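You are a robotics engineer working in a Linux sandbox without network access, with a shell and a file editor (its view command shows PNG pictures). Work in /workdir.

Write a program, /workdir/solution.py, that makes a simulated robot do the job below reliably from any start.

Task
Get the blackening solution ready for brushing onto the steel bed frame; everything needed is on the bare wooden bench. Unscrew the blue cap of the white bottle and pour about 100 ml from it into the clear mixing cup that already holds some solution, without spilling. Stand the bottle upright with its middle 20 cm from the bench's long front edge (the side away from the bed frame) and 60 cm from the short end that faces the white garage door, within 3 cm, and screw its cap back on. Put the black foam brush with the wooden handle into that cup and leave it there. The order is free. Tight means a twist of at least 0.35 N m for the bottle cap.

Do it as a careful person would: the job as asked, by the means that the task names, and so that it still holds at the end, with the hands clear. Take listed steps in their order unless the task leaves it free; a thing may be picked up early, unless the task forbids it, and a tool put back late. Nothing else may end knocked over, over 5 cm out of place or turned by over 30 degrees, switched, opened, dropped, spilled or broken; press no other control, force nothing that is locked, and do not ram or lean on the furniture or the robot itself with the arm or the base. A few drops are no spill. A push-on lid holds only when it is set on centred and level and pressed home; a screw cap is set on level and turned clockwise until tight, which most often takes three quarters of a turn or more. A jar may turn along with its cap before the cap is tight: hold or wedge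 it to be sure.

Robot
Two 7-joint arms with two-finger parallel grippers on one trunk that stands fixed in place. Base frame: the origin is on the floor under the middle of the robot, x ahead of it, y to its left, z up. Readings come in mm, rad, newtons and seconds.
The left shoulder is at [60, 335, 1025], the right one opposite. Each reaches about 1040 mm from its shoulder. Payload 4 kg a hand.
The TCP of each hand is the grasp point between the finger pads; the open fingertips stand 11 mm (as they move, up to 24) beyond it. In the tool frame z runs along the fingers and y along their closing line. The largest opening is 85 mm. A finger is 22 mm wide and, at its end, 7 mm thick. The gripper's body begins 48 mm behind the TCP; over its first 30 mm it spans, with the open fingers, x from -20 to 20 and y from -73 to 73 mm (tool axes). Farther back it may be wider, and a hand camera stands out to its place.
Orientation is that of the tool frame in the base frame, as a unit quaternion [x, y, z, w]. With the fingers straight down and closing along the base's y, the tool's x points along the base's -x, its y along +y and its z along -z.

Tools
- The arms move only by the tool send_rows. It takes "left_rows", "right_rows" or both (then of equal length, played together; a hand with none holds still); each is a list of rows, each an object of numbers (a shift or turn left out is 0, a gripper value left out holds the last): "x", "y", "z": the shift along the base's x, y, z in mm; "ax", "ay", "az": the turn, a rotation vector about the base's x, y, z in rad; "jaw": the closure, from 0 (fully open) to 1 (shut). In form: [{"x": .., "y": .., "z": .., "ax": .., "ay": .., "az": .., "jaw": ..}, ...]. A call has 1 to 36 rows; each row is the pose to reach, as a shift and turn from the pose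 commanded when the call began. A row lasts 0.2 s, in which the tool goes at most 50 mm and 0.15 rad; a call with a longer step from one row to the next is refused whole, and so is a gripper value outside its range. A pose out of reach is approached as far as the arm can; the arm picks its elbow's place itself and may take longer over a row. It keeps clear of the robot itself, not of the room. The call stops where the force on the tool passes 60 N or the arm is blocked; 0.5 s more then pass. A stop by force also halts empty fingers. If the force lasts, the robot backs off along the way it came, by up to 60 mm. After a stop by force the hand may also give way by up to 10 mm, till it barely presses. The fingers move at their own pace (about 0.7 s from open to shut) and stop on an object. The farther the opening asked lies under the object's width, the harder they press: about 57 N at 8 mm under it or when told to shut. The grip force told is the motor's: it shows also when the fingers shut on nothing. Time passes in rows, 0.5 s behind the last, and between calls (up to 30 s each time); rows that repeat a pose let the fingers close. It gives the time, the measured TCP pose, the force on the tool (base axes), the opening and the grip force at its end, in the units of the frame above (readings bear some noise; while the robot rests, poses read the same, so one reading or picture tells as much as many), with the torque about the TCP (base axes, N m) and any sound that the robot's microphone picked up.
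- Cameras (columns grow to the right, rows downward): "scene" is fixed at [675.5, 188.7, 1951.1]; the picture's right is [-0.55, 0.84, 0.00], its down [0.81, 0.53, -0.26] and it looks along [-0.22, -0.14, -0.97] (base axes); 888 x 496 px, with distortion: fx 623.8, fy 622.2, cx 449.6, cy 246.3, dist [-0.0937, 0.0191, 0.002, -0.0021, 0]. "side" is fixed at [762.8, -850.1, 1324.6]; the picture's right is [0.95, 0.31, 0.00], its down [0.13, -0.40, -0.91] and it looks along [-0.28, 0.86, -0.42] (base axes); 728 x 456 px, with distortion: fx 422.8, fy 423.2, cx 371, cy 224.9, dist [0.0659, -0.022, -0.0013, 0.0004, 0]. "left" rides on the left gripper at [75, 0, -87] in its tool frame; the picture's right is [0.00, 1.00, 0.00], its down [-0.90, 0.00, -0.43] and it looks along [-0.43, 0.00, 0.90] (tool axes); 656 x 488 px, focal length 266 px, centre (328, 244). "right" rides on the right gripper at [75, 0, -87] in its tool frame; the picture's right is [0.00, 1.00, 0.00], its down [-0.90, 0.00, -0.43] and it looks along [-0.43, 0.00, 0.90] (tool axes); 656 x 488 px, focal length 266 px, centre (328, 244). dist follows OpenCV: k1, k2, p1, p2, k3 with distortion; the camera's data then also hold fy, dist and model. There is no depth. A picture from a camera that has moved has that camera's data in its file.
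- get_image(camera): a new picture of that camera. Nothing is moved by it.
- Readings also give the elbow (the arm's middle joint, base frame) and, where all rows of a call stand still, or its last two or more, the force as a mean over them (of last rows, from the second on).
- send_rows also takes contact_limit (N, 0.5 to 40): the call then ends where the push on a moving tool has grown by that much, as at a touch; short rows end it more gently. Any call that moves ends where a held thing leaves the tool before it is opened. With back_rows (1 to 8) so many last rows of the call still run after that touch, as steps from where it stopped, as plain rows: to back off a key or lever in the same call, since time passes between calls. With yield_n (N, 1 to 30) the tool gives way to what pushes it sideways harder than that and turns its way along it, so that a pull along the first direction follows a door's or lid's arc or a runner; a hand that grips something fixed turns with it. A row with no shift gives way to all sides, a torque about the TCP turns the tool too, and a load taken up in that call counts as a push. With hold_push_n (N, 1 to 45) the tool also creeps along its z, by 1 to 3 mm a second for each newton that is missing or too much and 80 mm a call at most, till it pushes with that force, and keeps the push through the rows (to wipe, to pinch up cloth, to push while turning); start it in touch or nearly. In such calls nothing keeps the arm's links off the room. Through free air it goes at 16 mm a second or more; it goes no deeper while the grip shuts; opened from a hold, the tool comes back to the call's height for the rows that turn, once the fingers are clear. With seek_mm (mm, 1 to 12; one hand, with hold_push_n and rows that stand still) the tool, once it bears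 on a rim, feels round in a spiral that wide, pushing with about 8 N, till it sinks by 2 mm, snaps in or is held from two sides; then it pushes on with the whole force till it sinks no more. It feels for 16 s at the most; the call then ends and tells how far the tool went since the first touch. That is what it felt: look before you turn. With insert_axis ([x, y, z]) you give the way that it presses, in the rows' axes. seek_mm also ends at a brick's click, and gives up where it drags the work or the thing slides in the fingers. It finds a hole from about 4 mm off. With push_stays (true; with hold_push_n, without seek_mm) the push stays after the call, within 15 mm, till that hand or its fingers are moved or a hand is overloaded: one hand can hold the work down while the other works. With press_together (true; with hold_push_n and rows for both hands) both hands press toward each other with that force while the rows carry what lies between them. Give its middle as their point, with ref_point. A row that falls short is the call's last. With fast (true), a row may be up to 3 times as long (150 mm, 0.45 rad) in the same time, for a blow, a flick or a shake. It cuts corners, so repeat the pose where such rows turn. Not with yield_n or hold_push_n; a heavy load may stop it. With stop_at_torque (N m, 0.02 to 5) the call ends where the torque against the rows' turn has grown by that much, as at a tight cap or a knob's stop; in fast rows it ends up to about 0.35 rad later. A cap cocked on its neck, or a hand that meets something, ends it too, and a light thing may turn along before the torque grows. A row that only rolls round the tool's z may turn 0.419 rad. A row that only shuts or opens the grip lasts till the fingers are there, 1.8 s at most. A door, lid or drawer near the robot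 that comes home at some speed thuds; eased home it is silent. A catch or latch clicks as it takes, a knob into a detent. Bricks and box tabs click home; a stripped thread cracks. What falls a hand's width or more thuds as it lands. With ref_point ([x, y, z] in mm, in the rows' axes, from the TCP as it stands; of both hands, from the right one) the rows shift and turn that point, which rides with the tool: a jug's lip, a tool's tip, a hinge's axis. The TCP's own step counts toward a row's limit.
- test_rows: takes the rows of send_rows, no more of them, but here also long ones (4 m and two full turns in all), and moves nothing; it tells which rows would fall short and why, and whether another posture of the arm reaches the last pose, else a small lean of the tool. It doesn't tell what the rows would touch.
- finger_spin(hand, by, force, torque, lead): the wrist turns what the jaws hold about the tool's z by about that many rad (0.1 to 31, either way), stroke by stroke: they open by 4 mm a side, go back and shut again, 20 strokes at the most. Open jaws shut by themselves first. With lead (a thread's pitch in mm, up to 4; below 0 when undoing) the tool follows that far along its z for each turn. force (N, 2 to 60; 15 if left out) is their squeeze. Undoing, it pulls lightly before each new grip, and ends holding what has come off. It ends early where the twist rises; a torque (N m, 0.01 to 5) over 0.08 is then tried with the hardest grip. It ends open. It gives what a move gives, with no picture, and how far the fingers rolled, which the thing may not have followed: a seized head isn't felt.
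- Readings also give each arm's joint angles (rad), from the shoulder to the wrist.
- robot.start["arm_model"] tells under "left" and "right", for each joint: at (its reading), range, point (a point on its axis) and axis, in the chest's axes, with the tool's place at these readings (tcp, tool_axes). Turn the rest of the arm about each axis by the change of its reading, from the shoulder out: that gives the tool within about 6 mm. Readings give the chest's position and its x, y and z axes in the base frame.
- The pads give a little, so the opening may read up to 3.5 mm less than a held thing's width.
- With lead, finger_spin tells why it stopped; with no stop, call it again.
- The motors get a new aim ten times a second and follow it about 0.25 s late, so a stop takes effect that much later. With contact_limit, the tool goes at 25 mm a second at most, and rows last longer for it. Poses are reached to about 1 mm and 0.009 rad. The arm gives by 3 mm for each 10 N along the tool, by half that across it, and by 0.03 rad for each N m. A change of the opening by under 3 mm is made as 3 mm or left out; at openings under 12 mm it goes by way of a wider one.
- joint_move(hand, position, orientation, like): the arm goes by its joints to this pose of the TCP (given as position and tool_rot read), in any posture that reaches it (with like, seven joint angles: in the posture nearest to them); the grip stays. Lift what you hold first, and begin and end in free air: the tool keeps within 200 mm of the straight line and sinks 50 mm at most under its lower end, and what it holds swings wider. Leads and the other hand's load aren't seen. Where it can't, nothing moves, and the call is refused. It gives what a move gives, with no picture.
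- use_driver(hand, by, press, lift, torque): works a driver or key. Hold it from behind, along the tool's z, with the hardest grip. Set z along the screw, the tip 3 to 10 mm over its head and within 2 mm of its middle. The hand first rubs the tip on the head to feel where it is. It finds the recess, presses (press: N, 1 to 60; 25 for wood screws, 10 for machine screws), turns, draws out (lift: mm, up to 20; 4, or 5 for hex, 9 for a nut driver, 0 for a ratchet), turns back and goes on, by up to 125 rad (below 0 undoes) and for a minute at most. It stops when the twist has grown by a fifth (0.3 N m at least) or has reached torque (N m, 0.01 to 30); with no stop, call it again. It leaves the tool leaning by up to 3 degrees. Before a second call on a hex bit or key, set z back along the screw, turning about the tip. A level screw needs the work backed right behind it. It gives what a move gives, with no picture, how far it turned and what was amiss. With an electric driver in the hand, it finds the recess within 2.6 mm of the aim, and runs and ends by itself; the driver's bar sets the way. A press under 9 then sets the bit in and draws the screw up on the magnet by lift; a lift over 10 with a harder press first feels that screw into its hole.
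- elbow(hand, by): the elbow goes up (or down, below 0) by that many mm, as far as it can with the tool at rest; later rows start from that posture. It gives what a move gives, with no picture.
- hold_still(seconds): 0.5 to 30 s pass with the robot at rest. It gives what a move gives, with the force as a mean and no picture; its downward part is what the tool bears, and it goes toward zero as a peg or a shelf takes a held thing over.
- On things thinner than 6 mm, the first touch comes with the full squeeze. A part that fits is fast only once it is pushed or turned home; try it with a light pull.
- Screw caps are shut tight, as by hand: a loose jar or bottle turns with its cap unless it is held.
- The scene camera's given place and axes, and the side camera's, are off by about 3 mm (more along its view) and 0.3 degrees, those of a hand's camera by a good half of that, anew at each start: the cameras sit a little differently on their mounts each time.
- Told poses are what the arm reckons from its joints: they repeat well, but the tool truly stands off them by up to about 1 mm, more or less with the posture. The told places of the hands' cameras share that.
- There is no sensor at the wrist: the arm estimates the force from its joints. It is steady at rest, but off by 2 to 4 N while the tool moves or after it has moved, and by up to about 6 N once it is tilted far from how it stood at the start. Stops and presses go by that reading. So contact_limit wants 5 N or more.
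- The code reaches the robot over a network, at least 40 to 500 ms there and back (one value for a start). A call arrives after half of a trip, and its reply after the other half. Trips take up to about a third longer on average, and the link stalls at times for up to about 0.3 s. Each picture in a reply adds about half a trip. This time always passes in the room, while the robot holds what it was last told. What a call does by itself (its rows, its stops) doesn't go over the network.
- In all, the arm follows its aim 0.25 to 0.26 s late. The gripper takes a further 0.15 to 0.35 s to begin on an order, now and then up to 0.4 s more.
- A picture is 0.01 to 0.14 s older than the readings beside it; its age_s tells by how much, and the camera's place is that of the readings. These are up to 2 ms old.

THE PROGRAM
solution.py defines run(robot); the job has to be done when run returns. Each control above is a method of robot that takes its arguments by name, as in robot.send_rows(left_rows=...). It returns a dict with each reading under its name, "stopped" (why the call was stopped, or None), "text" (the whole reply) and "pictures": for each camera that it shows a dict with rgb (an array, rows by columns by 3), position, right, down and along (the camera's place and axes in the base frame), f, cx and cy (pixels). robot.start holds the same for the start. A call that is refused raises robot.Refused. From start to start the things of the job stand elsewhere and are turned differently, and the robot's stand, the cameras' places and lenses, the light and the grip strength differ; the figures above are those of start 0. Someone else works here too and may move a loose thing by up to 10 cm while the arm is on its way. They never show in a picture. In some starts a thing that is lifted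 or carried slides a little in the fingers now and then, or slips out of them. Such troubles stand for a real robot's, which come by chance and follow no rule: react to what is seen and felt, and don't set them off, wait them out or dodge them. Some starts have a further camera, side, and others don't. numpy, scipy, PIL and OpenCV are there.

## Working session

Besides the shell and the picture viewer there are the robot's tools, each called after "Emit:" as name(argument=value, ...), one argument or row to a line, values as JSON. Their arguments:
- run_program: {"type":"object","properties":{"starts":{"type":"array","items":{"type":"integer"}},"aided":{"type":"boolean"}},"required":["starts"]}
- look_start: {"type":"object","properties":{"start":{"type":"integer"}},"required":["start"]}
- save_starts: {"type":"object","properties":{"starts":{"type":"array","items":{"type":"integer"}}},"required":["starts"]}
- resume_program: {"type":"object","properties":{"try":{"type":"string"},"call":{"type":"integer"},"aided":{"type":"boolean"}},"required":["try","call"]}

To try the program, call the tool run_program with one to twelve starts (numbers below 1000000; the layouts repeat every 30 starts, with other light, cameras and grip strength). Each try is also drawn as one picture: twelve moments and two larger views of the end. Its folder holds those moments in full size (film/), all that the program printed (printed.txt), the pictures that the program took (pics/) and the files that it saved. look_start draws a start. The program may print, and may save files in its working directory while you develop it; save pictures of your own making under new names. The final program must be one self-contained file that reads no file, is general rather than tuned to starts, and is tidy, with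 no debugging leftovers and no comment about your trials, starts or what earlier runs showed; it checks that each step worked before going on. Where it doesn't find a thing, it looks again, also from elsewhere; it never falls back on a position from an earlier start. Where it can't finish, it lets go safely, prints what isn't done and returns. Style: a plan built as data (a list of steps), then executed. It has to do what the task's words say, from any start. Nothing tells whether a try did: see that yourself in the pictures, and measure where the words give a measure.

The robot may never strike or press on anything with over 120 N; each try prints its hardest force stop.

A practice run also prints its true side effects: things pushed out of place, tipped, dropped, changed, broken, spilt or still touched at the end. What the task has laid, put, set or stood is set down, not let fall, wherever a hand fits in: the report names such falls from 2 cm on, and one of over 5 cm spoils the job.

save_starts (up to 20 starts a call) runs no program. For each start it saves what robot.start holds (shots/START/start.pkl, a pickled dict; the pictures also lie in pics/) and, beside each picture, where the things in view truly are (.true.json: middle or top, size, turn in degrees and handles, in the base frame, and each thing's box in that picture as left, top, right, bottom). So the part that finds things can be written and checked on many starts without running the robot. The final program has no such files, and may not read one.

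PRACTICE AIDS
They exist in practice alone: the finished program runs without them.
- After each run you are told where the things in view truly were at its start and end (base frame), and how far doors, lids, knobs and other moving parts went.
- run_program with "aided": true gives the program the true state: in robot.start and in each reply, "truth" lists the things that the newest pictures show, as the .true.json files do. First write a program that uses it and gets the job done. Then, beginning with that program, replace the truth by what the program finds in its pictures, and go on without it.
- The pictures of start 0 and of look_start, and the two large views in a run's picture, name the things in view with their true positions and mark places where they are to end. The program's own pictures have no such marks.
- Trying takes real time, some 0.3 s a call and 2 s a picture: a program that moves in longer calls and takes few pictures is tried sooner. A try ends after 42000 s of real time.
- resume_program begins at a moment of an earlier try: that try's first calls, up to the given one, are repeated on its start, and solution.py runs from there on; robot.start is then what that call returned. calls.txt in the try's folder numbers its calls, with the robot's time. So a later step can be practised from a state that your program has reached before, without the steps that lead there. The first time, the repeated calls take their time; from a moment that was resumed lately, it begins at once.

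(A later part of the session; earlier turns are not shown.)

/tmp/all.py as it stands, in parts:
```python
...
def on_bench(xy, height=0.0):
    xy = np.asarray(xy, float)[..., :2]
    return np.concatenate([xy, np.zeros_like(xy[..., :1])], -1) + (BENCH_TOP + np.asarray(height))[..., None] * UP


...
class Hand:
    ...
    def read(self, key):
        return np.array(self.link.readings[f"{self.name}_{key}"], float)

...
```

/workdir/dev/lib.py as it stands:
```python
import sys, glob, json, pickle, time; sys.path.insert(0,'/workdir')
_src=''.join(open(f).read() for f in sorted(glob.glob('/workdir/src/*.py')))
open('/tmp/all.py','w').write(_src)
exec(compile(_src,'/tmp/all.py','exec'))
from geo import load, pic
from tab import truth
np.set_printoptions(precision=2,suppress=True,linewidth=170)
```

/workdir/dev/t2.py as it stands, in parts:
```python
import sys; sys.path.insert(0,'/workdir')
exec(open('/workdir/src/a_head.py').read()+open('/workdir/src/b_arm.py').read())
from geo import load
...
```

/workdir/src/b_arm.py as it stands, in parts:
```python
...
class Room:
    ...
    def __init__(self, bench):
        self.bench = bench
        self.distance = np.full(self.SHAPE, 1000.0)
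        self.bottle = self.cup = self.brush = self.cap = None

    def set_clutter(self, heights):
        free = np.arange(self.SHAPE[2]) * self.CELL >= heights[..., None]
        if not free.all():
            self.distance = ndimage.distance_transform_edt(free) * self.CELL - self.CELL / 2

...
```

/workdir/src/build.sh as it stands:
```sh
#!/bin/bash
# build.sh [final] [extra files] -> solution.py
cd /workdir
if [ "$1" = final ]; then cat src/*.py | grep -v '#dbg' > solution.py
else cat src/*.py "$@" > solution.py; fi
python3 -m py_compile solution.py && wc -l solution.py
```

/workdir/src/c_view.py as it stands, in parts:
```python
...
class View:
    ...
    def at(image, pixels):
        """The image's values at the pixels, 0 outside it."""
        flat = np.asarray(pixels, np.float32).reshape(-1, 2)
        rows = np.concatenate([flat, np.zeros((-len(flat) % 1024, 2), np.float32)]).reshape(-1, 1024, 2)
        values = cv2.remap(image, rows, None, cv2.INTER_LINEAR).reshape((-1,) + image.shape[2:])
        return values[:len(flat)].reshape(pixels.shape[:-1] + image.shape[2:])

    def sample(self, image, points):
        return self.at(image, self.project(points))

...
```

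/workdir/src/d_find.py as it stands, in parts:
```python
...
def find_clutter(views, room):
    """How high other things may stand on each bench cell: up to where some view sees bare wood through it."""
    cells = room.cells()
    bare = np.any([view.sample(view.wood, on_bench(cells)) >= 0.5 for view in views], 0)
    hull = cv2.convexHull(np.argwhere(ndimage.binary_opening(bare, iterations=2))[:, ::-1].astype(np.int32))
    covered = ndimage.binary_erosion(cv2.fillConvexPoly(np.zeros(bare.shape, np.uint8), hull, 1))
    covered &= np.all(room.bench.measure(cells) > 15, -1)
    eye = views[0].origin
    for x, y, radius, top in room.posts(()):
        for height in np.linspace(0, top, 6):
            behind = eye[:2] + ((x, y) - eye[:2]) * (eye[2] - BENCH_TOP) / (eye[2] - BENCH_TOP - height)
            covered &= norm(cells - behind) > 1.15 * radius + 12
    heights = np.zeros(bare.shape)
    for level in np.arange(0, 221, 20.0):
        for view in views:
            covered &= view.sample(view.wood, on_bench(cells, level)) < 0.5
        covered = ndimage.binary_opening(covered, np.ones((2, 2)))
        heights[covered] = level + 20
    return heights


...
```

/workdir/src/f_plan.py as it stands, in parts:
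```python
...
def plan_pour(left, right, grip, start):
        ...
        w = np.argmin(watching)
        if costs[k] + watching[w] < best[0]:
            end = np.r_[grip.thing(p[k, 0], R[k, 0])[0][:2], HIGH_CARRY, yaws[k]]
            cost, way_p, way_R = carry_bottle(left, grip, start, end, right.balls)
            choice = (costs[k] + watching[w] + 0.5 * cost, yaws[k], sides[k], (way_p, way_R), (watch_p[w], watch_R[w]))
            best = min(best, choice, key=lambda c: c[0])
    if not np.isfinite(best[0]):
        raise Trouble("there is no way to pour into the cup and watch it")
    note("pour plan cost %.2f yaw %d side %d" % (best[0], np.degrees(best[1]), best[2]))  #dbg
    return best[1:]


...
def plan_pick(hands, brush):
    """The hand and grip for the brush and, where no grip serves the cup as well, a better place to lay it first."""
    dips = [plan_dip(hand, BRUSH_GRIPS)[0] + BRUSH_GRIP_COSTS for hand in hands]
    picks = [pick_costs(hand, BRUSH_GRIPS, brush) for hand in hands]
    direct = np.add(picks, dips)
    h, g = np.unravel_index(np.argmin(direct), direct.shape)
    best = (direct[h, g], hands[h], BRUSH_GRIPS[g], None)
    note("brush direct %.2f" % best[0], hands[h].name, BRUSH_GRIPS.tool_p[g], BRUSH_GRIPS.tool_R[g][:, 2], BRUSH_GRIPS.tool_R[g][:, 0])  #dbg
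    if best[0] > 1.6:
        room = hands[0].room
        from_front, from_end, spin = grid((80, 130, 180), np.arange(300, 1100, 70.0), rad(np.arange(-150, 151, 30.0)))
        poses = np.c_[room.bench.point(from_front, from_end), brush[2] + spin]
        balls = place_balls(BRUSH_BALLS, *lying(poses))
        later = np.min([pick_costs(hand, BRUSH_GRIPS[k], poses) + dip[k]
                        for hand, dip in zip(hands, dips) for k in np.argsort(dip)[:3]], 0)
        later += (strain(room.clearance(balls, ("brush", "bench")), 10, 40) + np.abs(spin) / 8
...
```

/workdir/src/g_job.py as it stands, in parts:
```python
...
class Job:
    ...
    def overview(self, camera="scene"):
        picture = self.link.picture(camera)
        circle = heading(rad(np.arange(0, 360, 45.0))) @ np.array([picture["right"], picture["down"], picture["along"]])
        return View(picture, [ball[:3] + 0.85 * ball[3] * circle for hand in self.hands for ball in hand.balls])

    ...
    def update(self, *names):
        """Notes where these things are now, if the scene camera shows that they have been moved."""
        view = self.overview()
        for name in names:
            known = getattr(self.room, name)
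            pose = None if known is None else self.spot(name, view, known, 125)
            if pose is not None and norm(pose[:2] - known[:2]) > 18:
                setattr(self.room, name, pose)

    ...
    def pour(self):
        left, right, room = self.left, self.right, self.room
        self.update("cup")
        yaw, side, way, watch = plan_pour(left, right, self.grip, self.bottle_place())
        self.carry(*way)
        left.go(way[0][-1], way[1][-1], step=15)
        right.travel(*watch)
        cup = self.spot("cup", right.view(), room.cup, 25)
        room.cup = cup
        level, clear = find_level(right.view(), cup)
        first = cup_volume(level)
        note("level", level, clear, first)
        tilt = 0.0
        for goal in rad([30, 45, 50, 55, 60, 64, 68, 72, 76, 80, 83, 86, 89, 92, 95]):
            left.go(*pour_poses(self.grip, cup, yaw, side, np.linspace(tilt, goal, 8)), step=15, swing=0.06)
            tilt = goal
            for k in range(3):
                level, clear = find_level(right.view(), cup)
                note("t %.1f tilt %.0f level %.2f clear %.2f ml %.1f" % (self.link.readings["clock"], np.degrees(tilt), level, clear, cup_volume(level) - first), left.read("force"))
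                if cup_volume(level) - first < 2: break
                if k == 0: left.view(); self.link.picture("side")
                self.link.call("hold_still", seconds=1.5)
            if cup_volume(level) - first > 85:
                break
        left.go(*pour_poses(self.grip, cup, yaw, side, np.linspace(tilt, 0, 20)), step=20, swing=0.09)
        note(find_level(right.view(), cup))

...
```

View /workdir/pics/z.png

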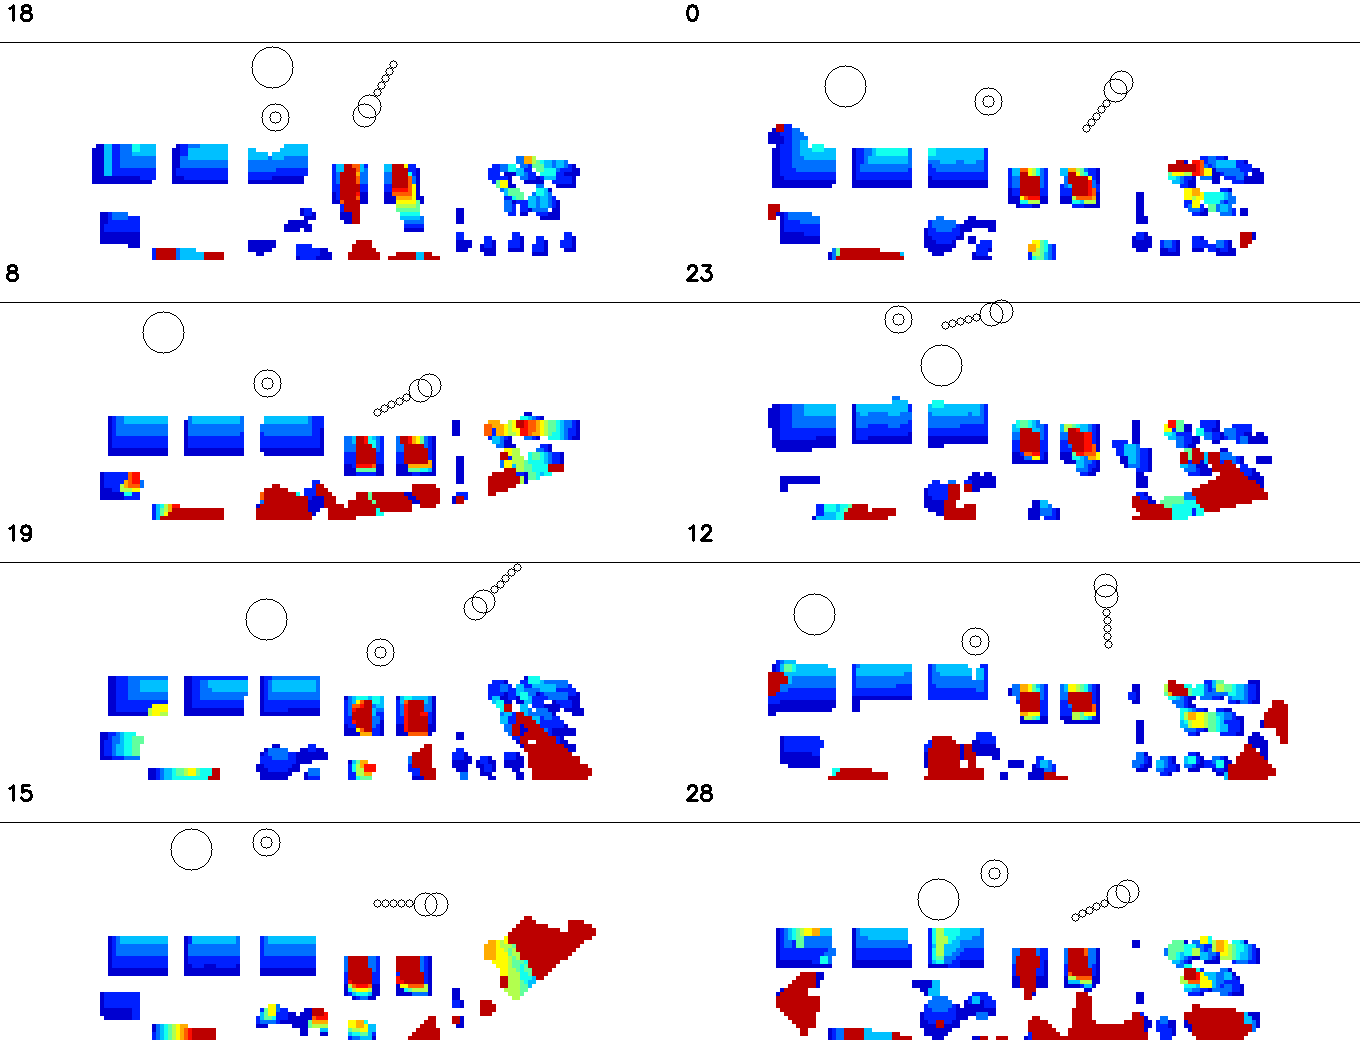

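```bash
cd /workdir; python3 - <<'E'
s=open('src/b_arm.py').read()
s=s.replace('''        self.distance = np.full(self.SHAPE, 1000.0)
''','''        self.heights, self.distance = np.zeros(self.SHAPE[:2]), np.full(self.SHAPE, 1000.0)
''')
s=s.replace('''        free = np.arange(self.SHAPE[2]) * self.CELL >= heights[..., None]
''','''        """Low heights count as flat, since a flat thing hides as much wood as a low tent over it would."""
        self.heights = heights
        likely = np.interp(heights, (0, 20, 90, 180, 240), (0, 15, 20, 180, 240))
        free = np.arange(self.SHAPE[2]) * self.CELL >= likely[..., None]
''')
open('src/b_arm.py','w').write(s)
s=open('src/d_find.py').read()
s=s.replace('''    heights = np.zeros(bare.shape)
    for level in np.arange(0, 221, 20.0):
        for view in views:
            covered &= view.sample(view.wood, on_bench(cells, level)) < 0.5
        covered = ndimage.binary_opening(covered, np.ones((2, 2)))
        heights[covered] = level + 20
    return heights
''','''    return carve(views, room, 240.0 * covered)


def carve(views, room, heights):
    """The heights, cut down to where one of the views sees bare wood through them."""
    cells, carved, covered = room.cells(), np.zeros(heights.shape), heights > 0
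    for level in np.arange(0, heights.max(), 20.0):
        for view in views:
            covered[covered] = view.sample(view.wood, on_bench(cells[covered], level)) < 0.5
        covered = ndimage.binary_opening(covered & (heights > level), np.ones((2, 2)))
        carved[covered] = level + 20
    return carved
''')
s=s.replace('"""How high other things may stand on each bench cell: up to where some view sees bare wood through it."""','"""How high other things than those of the job may stand on each bench cell; the first view is from above."""')
open('src/d_find.py','w').write(s)
s=open('src/c_view.py').read()
s=s.replace("rows = np.concatenate([flat, np.zeros((-len(flat) % 1024, 2), np.float32)])","rows = np.concatenate([flat, np.zeros((1024 - len(flat) % 1024, 2), np.float32)])")
open('src/c_view.py','w').write(s)
s=open('src/g_job.py').read()
s=s.replace('''        view = self.overview()
        for name in names:''','''        view = self.overview()
        self.room.set_clutter(carve([view], self.room, self.room.heights))
        for name in names:''')
open('src/g_job.py','w').write(s)
E
(python3 dev/p1.py $(seq 0 14) > /tmp/a.txt 2>&1 &  python3 dev/p1.py $(seq 15 29) > /tmp/b.txt 2>&1; wait); cat /tmp/a.txt /tmp/b.txt | sed 's/\[[^]]*\]//g; s/pour plan cost/P/; s/brush direct/B/' | tr -s ' '
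```

```text
 0 0.2(0,0,1.0) take 0 0.0 0.7(0,180,2.9) here 0.8 0.4(0,0,1.9) 0.5(0,0,1.0) P 0.39 yaw -50 side -1 eye 260 130 0.9(0,180,2.7) 0.9(180,0,2.8) ->548,-41,-65 0.0 
 goal gap 39 yaw -55 lift 18 0.9(260,0,3.0) B 0.00 right 0.5(0,50,3.6) dip 0.0 192 0 1.3(110,50,3.7v) 0.7(50,0,2.8) t4
 1 0.2(0,0,1.3) take -25 0.0 0.6(0,110,2.9) here inf ->589,-138,-20 0.0 lift 18 0.4(0,50,1.9) 0.3(50,0,0.8) P 0.28 yaw -40 side -1 eye 260 130 0.9(0,180,2.6) 0.9(180,0,2.6) ->549,-48,-65 0.0 
 goal gap 39 yaw -55 lift 18 0.9(260,0,3.0) B 0.00 right 0.2(0,0,1.0) dip 0.0 192 0 1.9(110,50,2.9v) 0.8(50,0,2.7) t4
 2 0.2(0,0,0.8) take -30 0.0 0.5(0,110,2.5) here inf ->601,-193,-35 0.0 lift 18 0.4(0,50,1.8) 0.3(50,0,0.7) P 0.20 yaw -50 side 1 eye 260 130 0.8(0,180,2.7) 0.8(180,0,2.7) ->601,-133,-50 0.0 
 goal gap 30 yaw 0 lift 18 0.7(180,0,2.8) B 0.00 right 0.2(0,0,0.8) dip 0.0 156 0 1.3(110,50,4.1v) 0.8(50,0,3.2) t4
 3 0.2(0,0,1.0) take -55 0.0 0.6(0,50,3.0) here inf ->629,-218,-50 0.1 lift 18 0.4(0,50,1.9) 0.3(50,0,0.7) P 0.13 yaw -29 side 1 eye 260 130 0.6(0,0,2.4) 0.6(0,0,2.4) ->629,-218,-35 0.1 
 goal gap 35 yaw -35 lift 18 0.7(110,0,2.8) B 0.24 right 0.6(0,0,3.7) dip 0.1 252 0 1.4(50,50,4.4v) 0.9(110,0,2.7) t3
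 4 0.2(0,0,1.0) take 10 0.0 0.6(0,50,3.0) here inf ->632,-198,10 0.1 lift 18 0.3(0,0,1.9) 0.3(50,0,0.7) P 0.15 yaw -29 side 1 eye 259 130 0.8(0,180,2.2) 0.8(180,0,2.4) ->632,-198,-35 0.1 
 goal gap 35 yaw -35 lift 18 0.7(110,0,2.9) B 0.20 right 0.3(0,0,1.0) dip 0.1 228 0 1.0(110,110,3.0v) 0.8(110,0,2.7) t3
 5 0.2(0,0,1.0) take -60 0.0 0.7(0,180,3.1) here inf ->629,-196,-65 0.1 lift 18 0.4(0,50,1.9) 0.3(50,0,0.7) P 0.16 yaw -10 side 1 eye 260 130 0.7(0,50,2.6) 0.7(50,0,2.7) ->629,-196,-5 0.1 
 goal gap 80 yaw -5 lift 18 0.7(110,0,2.8) B 0.00 right 0.2(0,0,0.7) dip 0.0 180 0 1.0(180,110,3.0) 0.7(50,0,2.7) t3
 6 0.2(0,0,1.0) take 30 0.0 0.7(0,50,3.2) here inf ->580,-100,10 0.0 lift 18 0.3(0,0,1.9) 0.3(50,0,0.8) P 0.25 yaw -29 side 1 eye 260 130 0.9(0,110,2.9) 0.9(110,0,2.9) ->600,-130,-50 0.0 
 goal gap 74 yaw -50 lift 18 0.7(110,0,2.9) B 0.00 right 0.5(0,0,4.4) dip 0.0 204 0 1.2(50,180,3.4v) 0.8(50,0,2.5) t4
 7 0.2(0,0,1.0) take -5 0.0 0.7(0,110,2.8) here 0.1 0.4(0,0,1.9) 0.3(50,0,0.9) P 0.31 yaw -59 side 1 eye 260 130 0.6(0,0,2.7) 0.6(0,0,2.7) ->601,-154,-50 0.0 
 goal gap 65 yaw 5 lift 18 0.8(180,0,2.8) B 0.19 right 0.3(0,0,0.8) dip 0.1 180 0 0.9(110,110,2.8v) 0.7(50,0,3.3) t4
 8 0.2(0,0,1.0) take 0 0.0 0.6(0,50,2.8) here inf ->627,-220,-5 0.1 lift 18 0.3(0,0,1.9) 0.3(50,0,0.7) P 0.21 yaw -29 side 1 eye 260 130 0.6(0,0,2.6) 0.6(0,0,2.6) ->627,-190,-50 0.1 
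 goal gap 47 yaw -50 lift 18 0.7(110,0,2.8) B inf left brush relay 1.58 right brush direct 0.00 right 0.6(0,0,4.2) dip 0.0 192 0 0.9(50,50,2.4v) 0.8(50,0,2.7) t4
 9 0.3(0,0,1.9) take -10 0.0 0.6(0,110,2.8) here 0.3 0.4(0,50,1.9) 0.3(50,0,0.8) P 0.17 yaw -40 side 1 eye 260 130 0.9(0,260,3.0) 0.9(260,0,2.8) ->600,-152,-35 0.0 
 goal gap 47 yaw 20 lift 18 0.9(110,0,3.0) B 0.17 right 0.5(0,50,1.8) dip 0.0 156 0 1.2(110,110,3.2v) 0.6(0,0,3.1) t4
10 0.2(0,0,0.7) take -5 0.0 0.6(0,110,2.9) here inf ->601,-126,-5 0.0 lift 18 0.4(0,0,1.9) 0.3(50,0,0.8) P 0.24 yaw -59 side 1 eye 260 130 0.6(0,0,2.6) 0.6(0,0,2.6) ->581,-96,-65 0.0 
 goal gap 30 yaw -45 lift 18 0.7(180,0,2.9) B 0.37 right 0.3(0,0,0.9) dip 0.1 180 0 1.0(110,50,5.6v) 0.8(110,0,3.0) t4
11 0.2(0,0,1.0) take -80 0.0 0.6(0,50,3.0) here inf ->551,-51,-80 0.0 lift 18 0.4(0,0,1.9) 0.3(50,0,0.9) P 0.18 yaw -20 side 1 eye 260 130 0.7(0,110,2.2) 0.7(110,0,2.2) ->571,-111,-20 0.0 
 goal gap 27 yaw 0 lift 18 0.7(180,0,2.9) B 0.00 right 0.4(0,0,3.6) dip 0.0 228 0 1.0(180,50,2.5v) 0.8(50,0,2.1) t3
12 0.2(0,0,1.0) take -35 0.0 0.5(0,50,2.9) here inf ->630,-192,-35 0.1 lift 18 0.4(0,50,1.9) 0.3(50,0,0.7) P 0.16 yaw -20 side 1 eye 260 130 0.6(0,0,2.3) 0.6(0,0,2.3) ->630,-192,-20 0.1 
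 goal gap 30 yaw -20 lift 18 0.6(110,0,2.9) B 0.18 right 0.4(0,0,2.0) dip 0.1 228 0 0.8(180,50,1.6v) 0.8(110,0,2.5) t3
13 0.2(0,0,0.9) take -10 0.0 0.6(0,110,2.8) here inf ->598,-149,-5 0.0 lift 18 0.3(0,0,1.8) 0.3(50,0,0.7) P 0.24 yaw -50 side 1 eye 260 130 0.9(0,180,2.9) 0.9(180,0,2.8) ->598,-119,-50 0.0 
 goal gap 30 yaw -20 lift 18 0.7(180,0,2.9) B 0.00 right 0.4(0,0,2.9) dip 0.0 156 0 1.1(260,50,2.8) 0.8(50,0,3.2) t3
14 0.2(0,0,0.9) take -15 0.0 0.6(0,180,2.6) here 0.9 ->602,-148,-20 0.0 lift 18 0.4(0,50,1.8) 0.3(50,0,0.7) P 0.28 yaw -50 side -1 eye 260 130 0.9(0,180,2.8) 0.9(180,0,2.8) ->602,-148,-50 0.0 
 goal gap 57 yaw -50 lift 18 0.8(180,0,2.9) B 0.00 right 0.2(0,0,1.0) dip 0.0 180 0 1.0(260,50,2.2) 0.7(50,0,2.9) t3
15 0.2(0,0,1.0) take 20 0.0 0.7(0,50,3.1) here inf ->630,-207,10 0.1 lift 18 0.3(0,0,1.8) 0.3(50,0,0.7) P 0.22 yaw -29 side 1 eye 260 130 0.6(0,0,2.9) 0.6(0,0,2.9) ->630,-207,-50 0.1 
 goal gap 50 yaw -40 lift 18 0.7(180,0,2.9) B inf left brush relay 1.95 right brush direct 0.00 right 0.4(0,50,0.9) dip 0.0 192 0 0.8(180,50,2.3v) 0.7(50,0,2.7) t4
16 0.2(0,0,1.0) take -20 0.0 0.6(0,110,2.8) here inf ->593,-133,-20 0.0 lift 18 0.4(0,50,1.8) 0.3(50,0,0.8) P 0.30 yaw -59 side 1 eye 260 130 0.6(0,50,2.6) 0.6(50,0,2.7) ->553,-163,-65 0.0 
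 goal gap 53 yaw -10 lift 18 0.7(180,0,2.9) B 0.00 right 0.2(0,0,0.7) dip 0.0 168 0 2.5(0,50,3.5v) 1.6(0,0,3.4v) t4
17 0.2(0,0,1.6) take -35 0.0 0.5(0,110,2.8) here inf ->599,-194,-35 0.0 lift 18 0.4(0,50,1.8) 0.3(50,0,0.7) P 0.13 yaw -29 side 1 eye 260 130 0.6(0,0,2.6) 0.6(0,0,2.6) ->600,-134,-35 0.0 
 goal gap 39 yaw 5 lift 18 0.8(180,0,2.8) B 0.00 right 0.5(0,0,3.5) dip 0.0 156 0 0.9(110,50,2.7v) 0.8(50,0,3.1) t3
18 0.2(0,0,0.6) take -95 0.8 1.0(0,110,3.9) here inf ->598,-338,-65 0.0 lift 45 0.3(0,50,1.9) 0.2(50,0,0.5) P 0.41 yaw -59 side 1 eye 260 130 1.0(0,180,3.3) 1.0(180,0,3.2) ->598,-308,-35 0.0 
 goal gap 30 yaw 29 lift 45 0.9(110,0,3.1) B 0.00 right 0.4(0,0,2.3) dip 0.0 156 0 1.0(260,50,2.6) 0.7(50,0,3.2) t5
19 0.3(0,0,2.3) take -35 0.0 0.6(0,110,2.8) here 1.1 ->612,-244,-35 0.0 lift 18 0.4(0,50,1.9) 0.3(50,0,0.6) P 0.19 yaw -50 side 1 eye 260 130 0.9(0,180,3.0) 0.9(180,0,2.9) ->552,-184,-50 0.0 
 goal gap 47 yaw 29 lift 18 1.0(110,0,3.2) B 0.00 right 0.2(0,0,0.6) dip 0.0 156 0 1.1(260,50,3.5) 0.7(50,0,3.2) t3
20 0.3(0,0,1.1) take 15 0.0 0.8(0,110,3.2) here inf ->577,-49,10 0.1 lift 18 0.4(0,0,1.8) 0.3(50,0,0.9) P 0.34 yaw -40 side 1 eye 260 130 0.6(0,0,2.6) 0.6(0,0,2.6) ->577,-49,-65 0.1 
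 goal gap 50 yaw -45 lift 18 0.7(180,0,3.0) B 0.00 right 0.4(0,0,2.6) dip 0.0 192 0 1.4(50,50,2.1v) 0.8(50,0,2.8) t4
21 0.2(0,0,1.1) take 15 0.0 0.7(0,110,3.1) here inf ->584,-109,10 0.0 lift 18 0.3(0,0,1.9) 0.3(50,0,0.8) P 0.26 yaw -40 side 1 eye 260 130 0.6(0,0,2.9) 0.6(0,0,2.9) ->603,-139,-50 0.0 
 goal gap 47 yaw -5 lift 18 0.7(180,0,2.9) B 0.00 right 0.2(0,0,0.8) dip 0.0 180 0 1.0(260,50,2.9) 0.7(50,0,2.9) t4
22 0.2(0,0,0.6) take -65 0.0 0.7(0,180,3.1) here inf ->578,-90,-65 0.0 lift 18 0.4(0,0,1.9) 0.3(50,0,0.8) P 0.13 yaw -29 side 1 eye 260 130 0.8(0,180,2.4) 0.8(180,0,2.7) ->598,-150,-35 0.0 
 goal gap 76 yaw -40 lift 18 0.7(180,0,2.9) B 0.00 right 0.4(0,0,3.3) dip 0.0 192 0 1.0(260,110,1.8) 0.7(50,0,2.6) t3
23 0.2(0,0,0.9) take -55 0.0 0.8(0,50,3.2) here inf ->631,-220,-50 0.1 lift 45 0.4(0,50,1.9) 0.3(50,0,0.7) P 0.13 yaw -29 side 1 eye 260 130 0.8(0,180,2.6) 0.8(180,0,2.6) ->631,-220,-35 0.1 
 goal gap 30 yaw 20 lift 18 0.8(110,0,2.9) B 1.68 right brush relay 1.35 right brush direct 0.00 right 0.4(0,0,3.0) dip 0.0 156 0 0.8(110,50,2.7v) 0.8(50,0,3.1) t5
24 0.2(0,0,1.0) take 15 0.0 0.6(0,110,2.9) here inf ->600,-140,10 0.0 lift 18 0.3(0,0,1.9) 0.3(50,0,0.7) P 0.34 yaw -50 side 1 eye 260 130 0.8(0,0,2.6) 0.9(180,0,2.6) ->580,-80,-65 0.1 
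 goal gap 30 yaw -5 lift 18 0.7(180,0,2.9) B 0.00 right 0.4(0,0,2.3) dip 0.0 192 0 1.2(110,110,2.7v) 0.7(0,0,2.8) t3
25 0.2(0,0,1.0) take -50 0.0 0.6(0,50,2.9) here inf ->598,-122,-50 0.0 lift 18 0.4(0,50,1.9) 0.3(50,0,0.8) P 0.20 yaw -40 side 1 eye 260 130 0.6(0,0,2.9) 0.6(0,0,2.9) ->578,-92,-65 0.0 
 goal gap 27 yaw -55 lift 18 0.7(110,0,2.8) B 0.00 right 0.4(0,0,3.0) dip 0.0 180 0 2.1(110,0,4.3v) 0.9(50,0,2.9) t3
26 0.2(0,0,1.2) take 5 0.0 0.7(0,50,3.1) here 0.9 ->581,-103,10 0.0 lift 18 0.3(0,0,1.9) 0.3(50,0,0.8) P 0.15 yaw -29 side 1 eye 260 130 1.0(0,180,3.2) 1.0(180,0,3.0) ->581,-103,-20 0.0 
 goal gap 35 yaw -14 lift 18 0.7(180,0,2.9) B 0.00 right 0.6(0,0,4.9) dip 0.0 156 0 1.1(180,50,4.2v) 0.8(50,0,3.1) t4
27 0.2(0,0,1.0) take 5 0.0 0.6(0,110,2.8) here inf ->627,-194,10 0.1 lift 18 0.3(0,0,1.9) 0.3(50,0,0.7) P 0.24 yaw -40 side 1 eye 260 130 0.6(0,0,2.8) 0.6(0,0,2.8) ->627,-194,-50 0.1 
 goal gap 43 yaw -45 lift 18 0.7(110,0,2.8) B 0.18 right 0.3(0,0,1.2) dip 0.1 228 0 1.0(180,110,2.6v) 0.8(50,0,2.8) t3
28 0.2(0,0,0.7) take 0 0.0 0.6(0,110,2.8) here inf ->632,-203,-5 0.1 lift 18 0.3(0,0,1.8) 0.3(50,0,0.7) P 0.13 yaw -29 side 1 eye 260 130 1.0(0,180,3.2) 1.0(180,0,3.2) ->632,-203,-35 0.1 
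 goal gap 43 yaw 5 lift 18 0.7(180,0,2.8) B 0.81 right 0.6(0,0,1.1) dip 0.1 180 0 1.7(50,50,3.7v) 0.7(110,0,2.9) t4
29 0.2(0,0,0.6) take -55 0.0 0.7(0,180,3.2) here inf ->627,-164,-50 0.1 lift 18 0.4(0,50,1.8) 0.3(50,0,0.7) P 0.17 yaw -10 side 1 eye 260 130 0.6(0,0,2.4) 0.6(0,0,2.4) ->627,-164,-5 0.1 
 goal gap 79 yaw -5 lift 18 0.7(110,0,2.8) B 0.00 right 0.5(0,0,3.7) dip 0.0 192 0 1.0(260,110,1.8) 0.7(50,0,2.6) t3
```

```bash
cd /workdir; sed -i 's/if k == 0: left.view(); self.link.picture("side")/if k == 0: left.view(); self.link.picture("side" if "side" in self.link.robot.start["pictures"] else "scene")/' src/g_job.py; src/build.sh
```

```text
1521 solution.py
```

Emit:
run_program(
  starts=[0,3],
)

```text
start 0: the program crashed; ended at 114 s after 31 calls; force stops 0; side effects: blackener bottle/cap tipped; blackener bottle is still touched; blackener bottle/cap is still touched; picture: runs/006_start0/film.png
truly, at the start (base frame, mm): blackener bottle middle [602.0, -19.0, 884.0], turned -2.0 degrees; mixing cup middle [563.0, 337.0, 862.0], turned -122.0 degrees; bare bench top top [855.0, -115.0, 800.0], turned -90.0 degrees; foam brush middle [607.0, -312.0, 808.0], turned -143.0 degrees; bottle cap middle [602.0, -19.0, 963.0], turned -2.0 degrees
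truly, at the end (base frame, mm): blackener bottle middle [541.0, 319.0, 1024.0], turned -50.0 degrees; mixing cup middle [563.0, 337.0, 862.0], turned -122.0 degrees; bare bench top top [855.0, -115.0, 800.0], turned -90.0 degrees; foam brush middle [607.0, -312.0, 808.0], turned -143.0 degrees; bottle cap middle [810.0, -414.0, 1182.0], turned -113.0 degrees; blackened steel plate middle [766.0, 250.0, 805.0], turned -90.0 degrees; levelling foot middle [816.0, -120.0, 1017.0], turned -90.0 degrees; oily steel plate middle [766.0, 440.0, 805.0], turned -90.0 degrees; hammer-in insert middle [816.0, -120.0, 991.0], turned -90.0 degrees; steel centre leg middle [816.0, -250.0, 900.0], turned -90.0 degrees; hammer-in insert middle [780.0, -490.0, 819.0], turned -70.0 degrees; 14 mm spanner middle [830.0, -390.0, 804.0], turned -5.0 degrees; hammer-in insert middle [855.0, -530.0, 819.0], turned -115.0 degrees; hammer-in insert middle [770.0, -570.0, 819.0], turned -102.0 degrees; levelling foot middle [955.0, -401.0, 827.0], turned -90.0 degrees; steel sample plate middle [766.0, 60.0, 805.0], turned -90.0 degrees
1.63  2.4 ]
    left travel [482.88 -16.52 883.  ] cost 0.71 0.0 180.0 1 [ 1.23  0.49  0.    2.08 -1.41 -1.2   0.58]
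    t 20 cup far [564.79 339.24] 0.78
    t 20 bottle close [602.37 -17.34] 0.61
    t 22 bottle close [601.6  -17.61] 0.59
26 unscrew the cap
    work cost here 0.73 [601.73 -17.46   0.81   0.  ]
    right travel [ 601.73  -17.36 1062.  ] cost 0.45 0.0 0.0 1 [ 0.52  0.86 -0.    0.48 -0.    1.8   0.56]
    top [601.13 -16.83] 0.80 [601.73 -17.36]
    top [599.74 -18.23] 0.83 [601.73 -17.36]
    spin {'by': -12.0, 'torque': 1.5, 'lead': -3.0} [601.5 -18.5 989.4] 32.8 [ 0.33  0.89 -0.58  0.76  0.44  1.58  2.63] fingers rolled: -11.694
strokes: 4
stopped: it has come off its thread and is still held
    right travel [ 360.13 -459.91 1154.7 ] cost 0.54 0.0 0.0 1 [-0.41  0.03 -0.    1.48 -0.    1.63  2.4 ]
98 pour 100 ml into the cup
    t 98 cup far [564.79 339.24] 0.78
    pour plan cost 0.39 yaw -50 side -1
    right travel [617.82 156.96 914.89] cost 0.92 0.0 180.0 1 [ 0.34  0.77 -0.    1.4   1.45 -1.09  0.59]
Traceback (most recent call last):
  File "solution.py", line 647, in call
    reply = getattr(self.robot, control)(**arguments)
Refused: it found no way there; nothing moved

During handling of the above exception, another exception occurred:

Traceback (most recent call last):
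  File "solution.py", line 1521, in run
    step.do(job)
    ~~~~~~~^^^^^
  File "solution.py", line 1416, in pour
    right.travel(*watch)
    ~~~~~~~~~~~~^^^^^^^^
  File "solution.py", line 810, in travel
    stopped = self.link.call("joint_move", hand=self.name, position=listed(to_p), like=listed(like),
              ~~~~~~~~~~~~~~^^^^^^^^^^^^^^^^^^^^^^^^^^^^^^^^^^^^^^^^^^^^^^^^^^^^^^^^^^^^^^^^^^^^^^^^
  File "solution.py", line 649, in call
    raise Trouble(f"{control} was refused: {refusal}")
<run_path>.Trouble: joint_move was refused: it found no way there; nothing moved

start 3: the program crashed; ended at 418 s after 172 calls; force stops 0; side effects: none; picture: runs/006_start3/film.png
truly, at the start (base frame, mm): blackener bottle middle [677.0, -25.0, 884.0], turned -90.0 degrees; mixing cup middle [682.0, 354.0, 862.0], turned 3.0 degrees; bare bench top top [955.0, -165.0, 800.0], turned -90.0 degrees; foam brush middle [716.0, -264.0, 808.0], turned -112.0 degrees; bottle cap middle [677.0, -25.0, 963.0], turned -90.0 degrees
truly, at the end (base frame, mm): blackener bottle middle [755.0, -107.0, 884.0], turned -67.0 degrees; mixing cup middle [682.0, 354.0, 862.0], turned 3.0 degrees; foam brush middle [716.0, -264.0, 808.0], turned -112.0 degrees
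truly, parts that move: degreaser spray trigger turns from 0 (shut) to 20 (open) degrees: -0 at the start, -0 to -0 on the way, -0 at the end
 0.06]
    posture off [-0.3   0.03  0.11  1.48 -0.    1.63  0.07] [-0.41  0.03  0.    1.48 -0.    1.63  0.06]
355 put the brush into the cup
    t 355 brush far [ 718.71 -272.49    4.32] 0.87
    t 355 cup far [684.62 346.4 ] 0.69
    brush direct 0.28 right [-70.01   0.    20.19] [-0.22  0.   -0.97] [ 0.97  0.   -0.22]
    right travel [ 736.77 -228.55  925.62] cost 0.42 0.0 110.0 1 [ 0.06  0.96 -0.    0.38 -0.21  1.7  -2.05]
    t 364 brush close [ 719.37 -259.7     4.32] 0.65
    right travel [ 359.93 -459.91 1154.9 ] cost 0.42 110.0 0.0 1 [-0.41  0.03 -0.    1.48  0.    1.63 -1.96]
    t 371 brush far [ 718.71 -272.49    4.32] 0.87
    brush direct 0.28 right [-70.01   0.    20.19] [-0.22  0.   -0.97] [ 0.97  0.   -0.22]
    right travel [ 736.77 -228.55  925.62] cost 0.42 0.0 110.0 1 [ 0.06  0.96 -0.    0.38 -0.21  1.7  -2.05]
    t 380 brush close [ 719.44 -260.29    4.32] 0.65
    right travel [ 359.93 -459.91 1154.9 ] cost 0.42 110.0 0.0 1 [-0.41  0.03 -0.    1.48  0.    1.63 -1.96]
    t 387 brush far [ 718.71 -272.49    4.32] 0.87
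    brush direct 0.28 right [-70.01   0.    20.19] [-0.22  0.   -0.97] [ 0.97  0.   -0.22]
    right travel [ 736.77 -228.55  925.62] cost 0.42 0.0 110.0 1 [ 0.06  0.96 -0.    0.38 -0.21  1.7  -2.05]
    t 396 brush close [ 719.17 -260.37    4.32] 0.65
    right travel [ 359.93 -459.91 1154.9 ] cost 0.43 110.0 0.0 1 [-0.41  0.03 -0.    1.48  0.    1.63 -2.  ]
    t 402 brush far [ 718.71 -272.49    4.32] 0.87
    brush direct 0.28 right [-70.01   0.    20.19] [-0.22  0.   -0.97] [ 0.97  0.   -0.22]
    right travel [ 736.77 -228.55  925.62] cost 0.42 0.0 110.0 1 [ 0.06  0.96 -0.    0.38 -0.21  1.7  -2.05]
    t 411 brush close [ 718.94 -259.73    4.32] 0.65
    right travel [ 359.93 -459.91 1154.9 ] cost 0.42 110.0 0.0 1 [-0.41  0.03 -0.    1.48  0.    1.63 -1.96]
    t 417 brush far [ 718.71 -272.49    4.32] 0.87
Traceback (most recent call last):
  File "solution.py", line 1521, in run
    step.do(job)
    ~~~~~~~^^^^^
  File "solution.py", line 1477, in dip_brush
    hand, grip, stopover = self.take_brush()
                           ~~~~~~~~~~~~~~~^^
  File "solution.py", line 1471, in take_brush
    raise Trouble("the brush could not be picked up")
<run_path>.Trouble: the brush could not be picked up
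```

```bash
ls /workdir/runs
```

```text
003_start4
004_start0
005_start0
006_start0
006_start3
```

```bash
cd /workdir; wc -l src/*.py; ls -l --time-style=full-iso runs/006_start0 runs/006_start3; ls -l --time-style=full-iso runs/006_start0/pics | sed -n '2,3p;$p'; ls -l --time-style=full-iso runs/006_start3/pics | sed -n '2,3p;$p'; head -90 runs/006_start3/printed.txt
```

```text
  113 src/a_head.py
  135 src/b_arm.py
  168 src/c_view.py
  205 src/d_find.py
  210 src/e_hand.py
  283 src/f_plan.py
  407 src/g_job.py
 1521 total
runs/006_start0:
total 1488
-rw-r--r-- 1 agent agent     600 1970-01-01 00:00:00.000000000 +0000 calls.txt
drwxr-xr-x 2 agent agent    4096 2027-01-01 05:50:33.608645329 +0000 film
-rw-r--r-- 1 agent agent 1433053 1970-01-01 00:00:00.000000000 +0000 film.png
drwxr-xr-x 2 agent agent    4096 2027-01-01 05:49:15.832642925 +0000 pics
-rw-r--r-- 1 agent agent    2938 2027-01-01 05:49:56.960644196 +0000 printed.txt
-rw-r--r-- 1 agent agent   73165 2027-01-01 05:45:17.220924162 +0000 solution.py

runs/006_start3:
total 1284
-rw-r--r-- 1 agent agent    3680 1970-01-01 00:00:00.000000000 +0000 calls.txt
drwxr-xr-x 2 agent agent    4096 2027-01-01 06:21:08.780702071 +0000 film
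-rw-r--r-- 1 agent agent 1219138 1970-01-01 00:00:00.000000000 +0000 film.png
drwxr-xr-x 2 agent agent    4096 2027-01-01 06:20:48.160042516 +0000 pics
-rw-r--r-- 1 agent agent    7278 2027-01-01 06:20:48.548701445 +0000 printed.txt
-rw-r--r-- 1 agent agent   73165 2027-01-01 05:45:17.855554902 +0000 solution.py
-rw-r--r-- 1 agent agent    190 1970-01-01 00:00:00.000000000 +0000 000_left.json
-rw-r--r-- 1 agent agent 438686 1970-01-01 00:00:00.000000000 +0000 000_left.png
-rw-r--r-- 1 agent agent 630238 1970-01-01 00:00:00.000000000 +0000 033_scene.png
-rw-r--r-- 1 agent agent    192 1970-01-01 00:00:00.000000000 +0000 000_left.json
-rw-r--r-- 1 agent agent 368822 1970-01-01 00:00:00.000000000 +0000 000_left.png
-rw-r--r-- 1 agent agent 520028 1970-01-01 00:00:00.000000000 +0000 198_scene.png
0 find the bench and the things on it
    bench [555.58 491.93] -0.0010309235635529348
    t 0 cup far [684.33 345.8 ] 0.68
    t 0 bottle far [678.74 -33.97] 0.78
    t 0 brush far [ 718.71 -272.49    4.32] 0.87
0 take hold of the bottle
    right travel [ 359.93 -459.91 1154.9 ] cost 0.23 0.0 0.0 1 [-0.41  0.03 -0.    1.48 -0.    1.63  2.4 ]
    posture off [-0.18  0.03  0.25  1.49 -0.01  1.63  2.42] [-0.41  0.03 -0.    1.48 -0.    1.63  2.4 ]
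    left travel [609.91  64.33 883.  ] cost 0.57 0.0 50.0 1 [ 0.05  0.83  0.    2.1   0.96 -1.22 -0.18]
    t 19 cup far [684.23 345.7 ] 0.68
    t 19 bottle close [678.71 -28.48] 0.72
    t 22 bottle close [677.31 -26.34] 0.73
27 unscrew the cap
    work cost here inf [677.37 -25.51   0.51  -0.96]
    t 27 cup far [684.29 345.46] 0.68
    t 27 brush far [ 718.71 -272.49    4.32] 0.87
    work spot [ 629.85 -218.15   -0.     -0.87]
    right travel [ 630.   -218.51 1062.  ] cost 0.37 0.0 50.0 1 [ 0.19  0.72 -0.    0.6  -0.    1.83  0.54]
    top [ 636.21 -216.39] 0.78 [ 630.   -218.51]
    top [ 630.55 -219.92] 0.79 [ 630.   -218.51]
    spin {'by': -12.0, 'torque': 1.5, 'lead': -3.0} [ 631.4 -218.6  989.7] 32.7 [-0.06  0.76 -0.58  1.01  0.39  1.46  2.58] fingers rolled: -11.694
strokes: 4
stopped: it has come off its thread and is still held
    right travel [ 359.93 -459.91 1154.9 ] cost 0.28 50.0 0.0 1 [-0.41  0.03 -0.    1.48 -0.    1.63  2.4 ]
117 pour 100 ml into the cup
    t 117 cup far [684.23 345.7 ] 0.68
    pour plan cost 0.13 yaw -29 side 1
    right travel [572.71 186.66 897.41] cost 0.57 0.0 0.0 1 [ 0.93  0.86 -0.    1.84 -0.49 -0.79  1.79]
    t 139 cup close [686.16 361.94] 0.52
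    level 26.224405280537244 0.35242116 122.74003606848196
    t 143.6 tilt 30 level 26.23 clear 0.35 ml 0.0 [ 1.   0.5 -3.1]
    t 146.3 tilt 45 level 26.24 clear 0.35 ml 0.1 [ 1.7  0.7 -2.9]
    t 148.3 tilt 50 level 26.04 clear 0.34 ml -0.9 [-0.8  0.9 -3.9]
    t 150.2 tilt 55 level 26.23 clear 0.35 ml 0.0 [ 1.  -0.1 -1.7]
    t 152.2 tilt 60 level 26.43 clear 0.35 ml 1.0 [ 0.6  0.8 -3.7]
    t 154.3 tilt 64 level 26.23 clear 0.35 ml 0.0 [ 1.4  1.3 -4.2]
    t 156.3 tilt 68 level 25.83 clear 0.34 ml -1.9 [ 1.7  1.2 -4.6]
    t 158.3 tilt 72 level 26.22 clear 0.35 ml -0.0 [ 0.3  1.4 -2.6]
    t 160.3 tilt 76 level 26.03 clear 0.34 ml -1.0 [-0.2  2.4 -4. ]
    t 162.5 tilt 80 level 25.66 clear 0.38 ml -2.8 [ 0.   2.2 -3.1]
    t 164.3 tilt 83 level 26.52 clear 0.41 ml 1.5 [ 0.   0.6 -3.2]
    t 166.1 tilt 86 level 28.16 clear 0.43 ml 9.6 [ 0.5  2.9 -3.9]
    t 170.2 tilt 86 level 27.86 clear 0.37 ml 8.1 [ 0.5  2.9 -3.4]
    t 173.1 tilt 86 level 27.80 clear 0.38 ml 7.8 [ 0.5  3.  -3.3]
    t 177.5 tilt 89 level 27.84 clear 0.38 ml 8.0 [ 0.5  1.2 -3. ]
    t 181.5 tilt 89 level 27.84 clear 0.38 ml 8.0 [ 0.5  1.2 -2.6]
    t 184.3 tilt 89 level 27.85 clear 0.38 ml 8.1 [ 0.4  1.2 -2.6]
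    t 188.5 tilt 92 level 27.75 clear 0.38 ml 7.5 [ 1.   1.7 -2.6]
    t 192.5 tilt 92 level 27.78 clear 0.38 ml 7.7 [ 1.   1.9 -2.3]
    t 195.5 tilt 92 level 27.78 clear 0.38 ml 7.7 [ 0.9  1.8 -2.3]
    t 199.7 tilt 95 level 27.76 clear 0.38 ml 7.6 [ 0.6  0.3 -0.9]
    t 203.6 tilt 95 level 27.78 clear 0.38 ml 7.7 [ 0.5  0.5 -0.6]
    t 206.5 tilt 95 level 27.81 clear 0.38 ml 7.9 [ 0.5  0.5 -0.5]
    (np.float64(27.80562221417017), np.float32(0.38776225))
214 screw the cap back on
    right travel [ 359.93 -459.91 1154.9 ] cost 0.56 0.0 0.0 1 [-0.41  0.03 -0.    1.48 -0.    1.63  1.77]
    posture off [-0.29  0.03  0.13  1.48 -0.    1.63  1.77] [-0.41  0.03 -0.    1.48 -0.    1.63  1.77]
    work cost here inf [701.34 389.29 136.07  -0.52]
    t 224 cup far [683.99 347.34] 0.68
    t 224 brush far [ 718.58 -272.6     4.32] 0.87
    work spot [ 629.85 -218.15   -0.     -0.61]
    right travel [ 631.09 -218.43 1062.  ] cost 0.41 0.0 50.0 1 [ 0.19  0.72 -0.    0.59  0.    1.83 -0.54]
    top [ 637.38 -220.68] 0.73 [ 631.09 -218.43]
    top [ 632.27 -216.59] 0.84 [ 631.09 -218.43]
    right stopped: stopped in row 14 (right hand): the force on the tool changed by as much as was asked; the commanded pose now lies on the row's line, as far along as the tool got [ 635.  -217.8  991.6] [-0.3 -1.3  1.1]
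    cap set True [ 635.  -217.8  991.6] [-0.3 -1.3  1.1]
    spin {'by': 14.0, 'torque': 0.55, 'lead': 3.0} [ 631.9 -218.1  983.1] 48.5 [ 0.36  0.71  0.36  1.04 -0.23  1.42 -1.84] fingers rolled: 13.998
strokes: 5
    right travel [ 359.93 -459.91 1154.9 ] cost 0.29 0.0 0.0 1 [-0.41  0.03 -0.    1.48  0.    1.63 -1.86]
330 stand the bottle in its place
    t 330 cup far [684.62 346.4 ] 0.69
    t 330 brush far [ 718.71 -272.49    4.32] 0.87
    t 343 bottle close [ 759.05 -110.31] 0.72
    left travel [ 360.07  460.09 1154.9 ] cost 0.65 110.0 0.0 1 [-0.41  0.03  0.    1.48 -0.    1.63  0.06]
    posture off [-0.3   0.03  0.11  1.48 -0.    1.63  0.07] [-0.41  0.03  0.    1.48 -0.    1.63  0.06]
355 put the brush into the cup
    t 355 brush far [ 718.71 -272.49    4.32] 0.87
    t 355 cup far [684.62 346.4 ] 0.69
    brush direct 0.28 right [-70.01   0.    20.19] [-0.22  0.   -0.97] [ 0.97  0.   -0.22]
    right travel [ 736.77 -228.55  925.62] cost 0.42 0.0 110.0 1 [ 0.06  0.96 -0.    0.38 -0.21  1.7  -2.05]
    t 364 brush close [ 719.37 -259.7     4.32] 0.65
    right travel [ 359.93 -459.91 1154.9 ] cost 0.42 110.0 0.0 1 [-0.41  0.03 -0.    1.48  0.    1.63 -1.96]
    t 371 brush far [ 718.71 -272.49    4.32] 0.87
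    brush direct 0.28 right [-70.01   0.    20.19] [-0.22  0.   -0.97] [ 0.97  0.   -0.22]
    right travel [ 736.77 -228.55  925.62] cost 0.42 0.0 110.0 1 [ 0.06  0.96 -0.    0.38 -0.21  1.7  -2.05]
    t 380 brush close [ 719.44 -260.29    4.32] 0.65
    right travel [ 359.93 -459.91 1154.9 ] cost 0.42 110.0 0.0 1 [-0.41  0.03 -0.    1.48  0.    1.63 -1.96]
    t 387 brush far [ 718.71 -272.49    4.32] 0.87
    brush direct 0.28 right [-70.01   0.    20.19] [-0.22  0.   -0.97] [ 0.97  0.   -0.22]
    right travel [ 736.77 -228.55  925.62] cost 0.42 0.0 110.0 1 [ 0.06  0.96 -0.    0.38 -0.21  1.7  -2.05]
```

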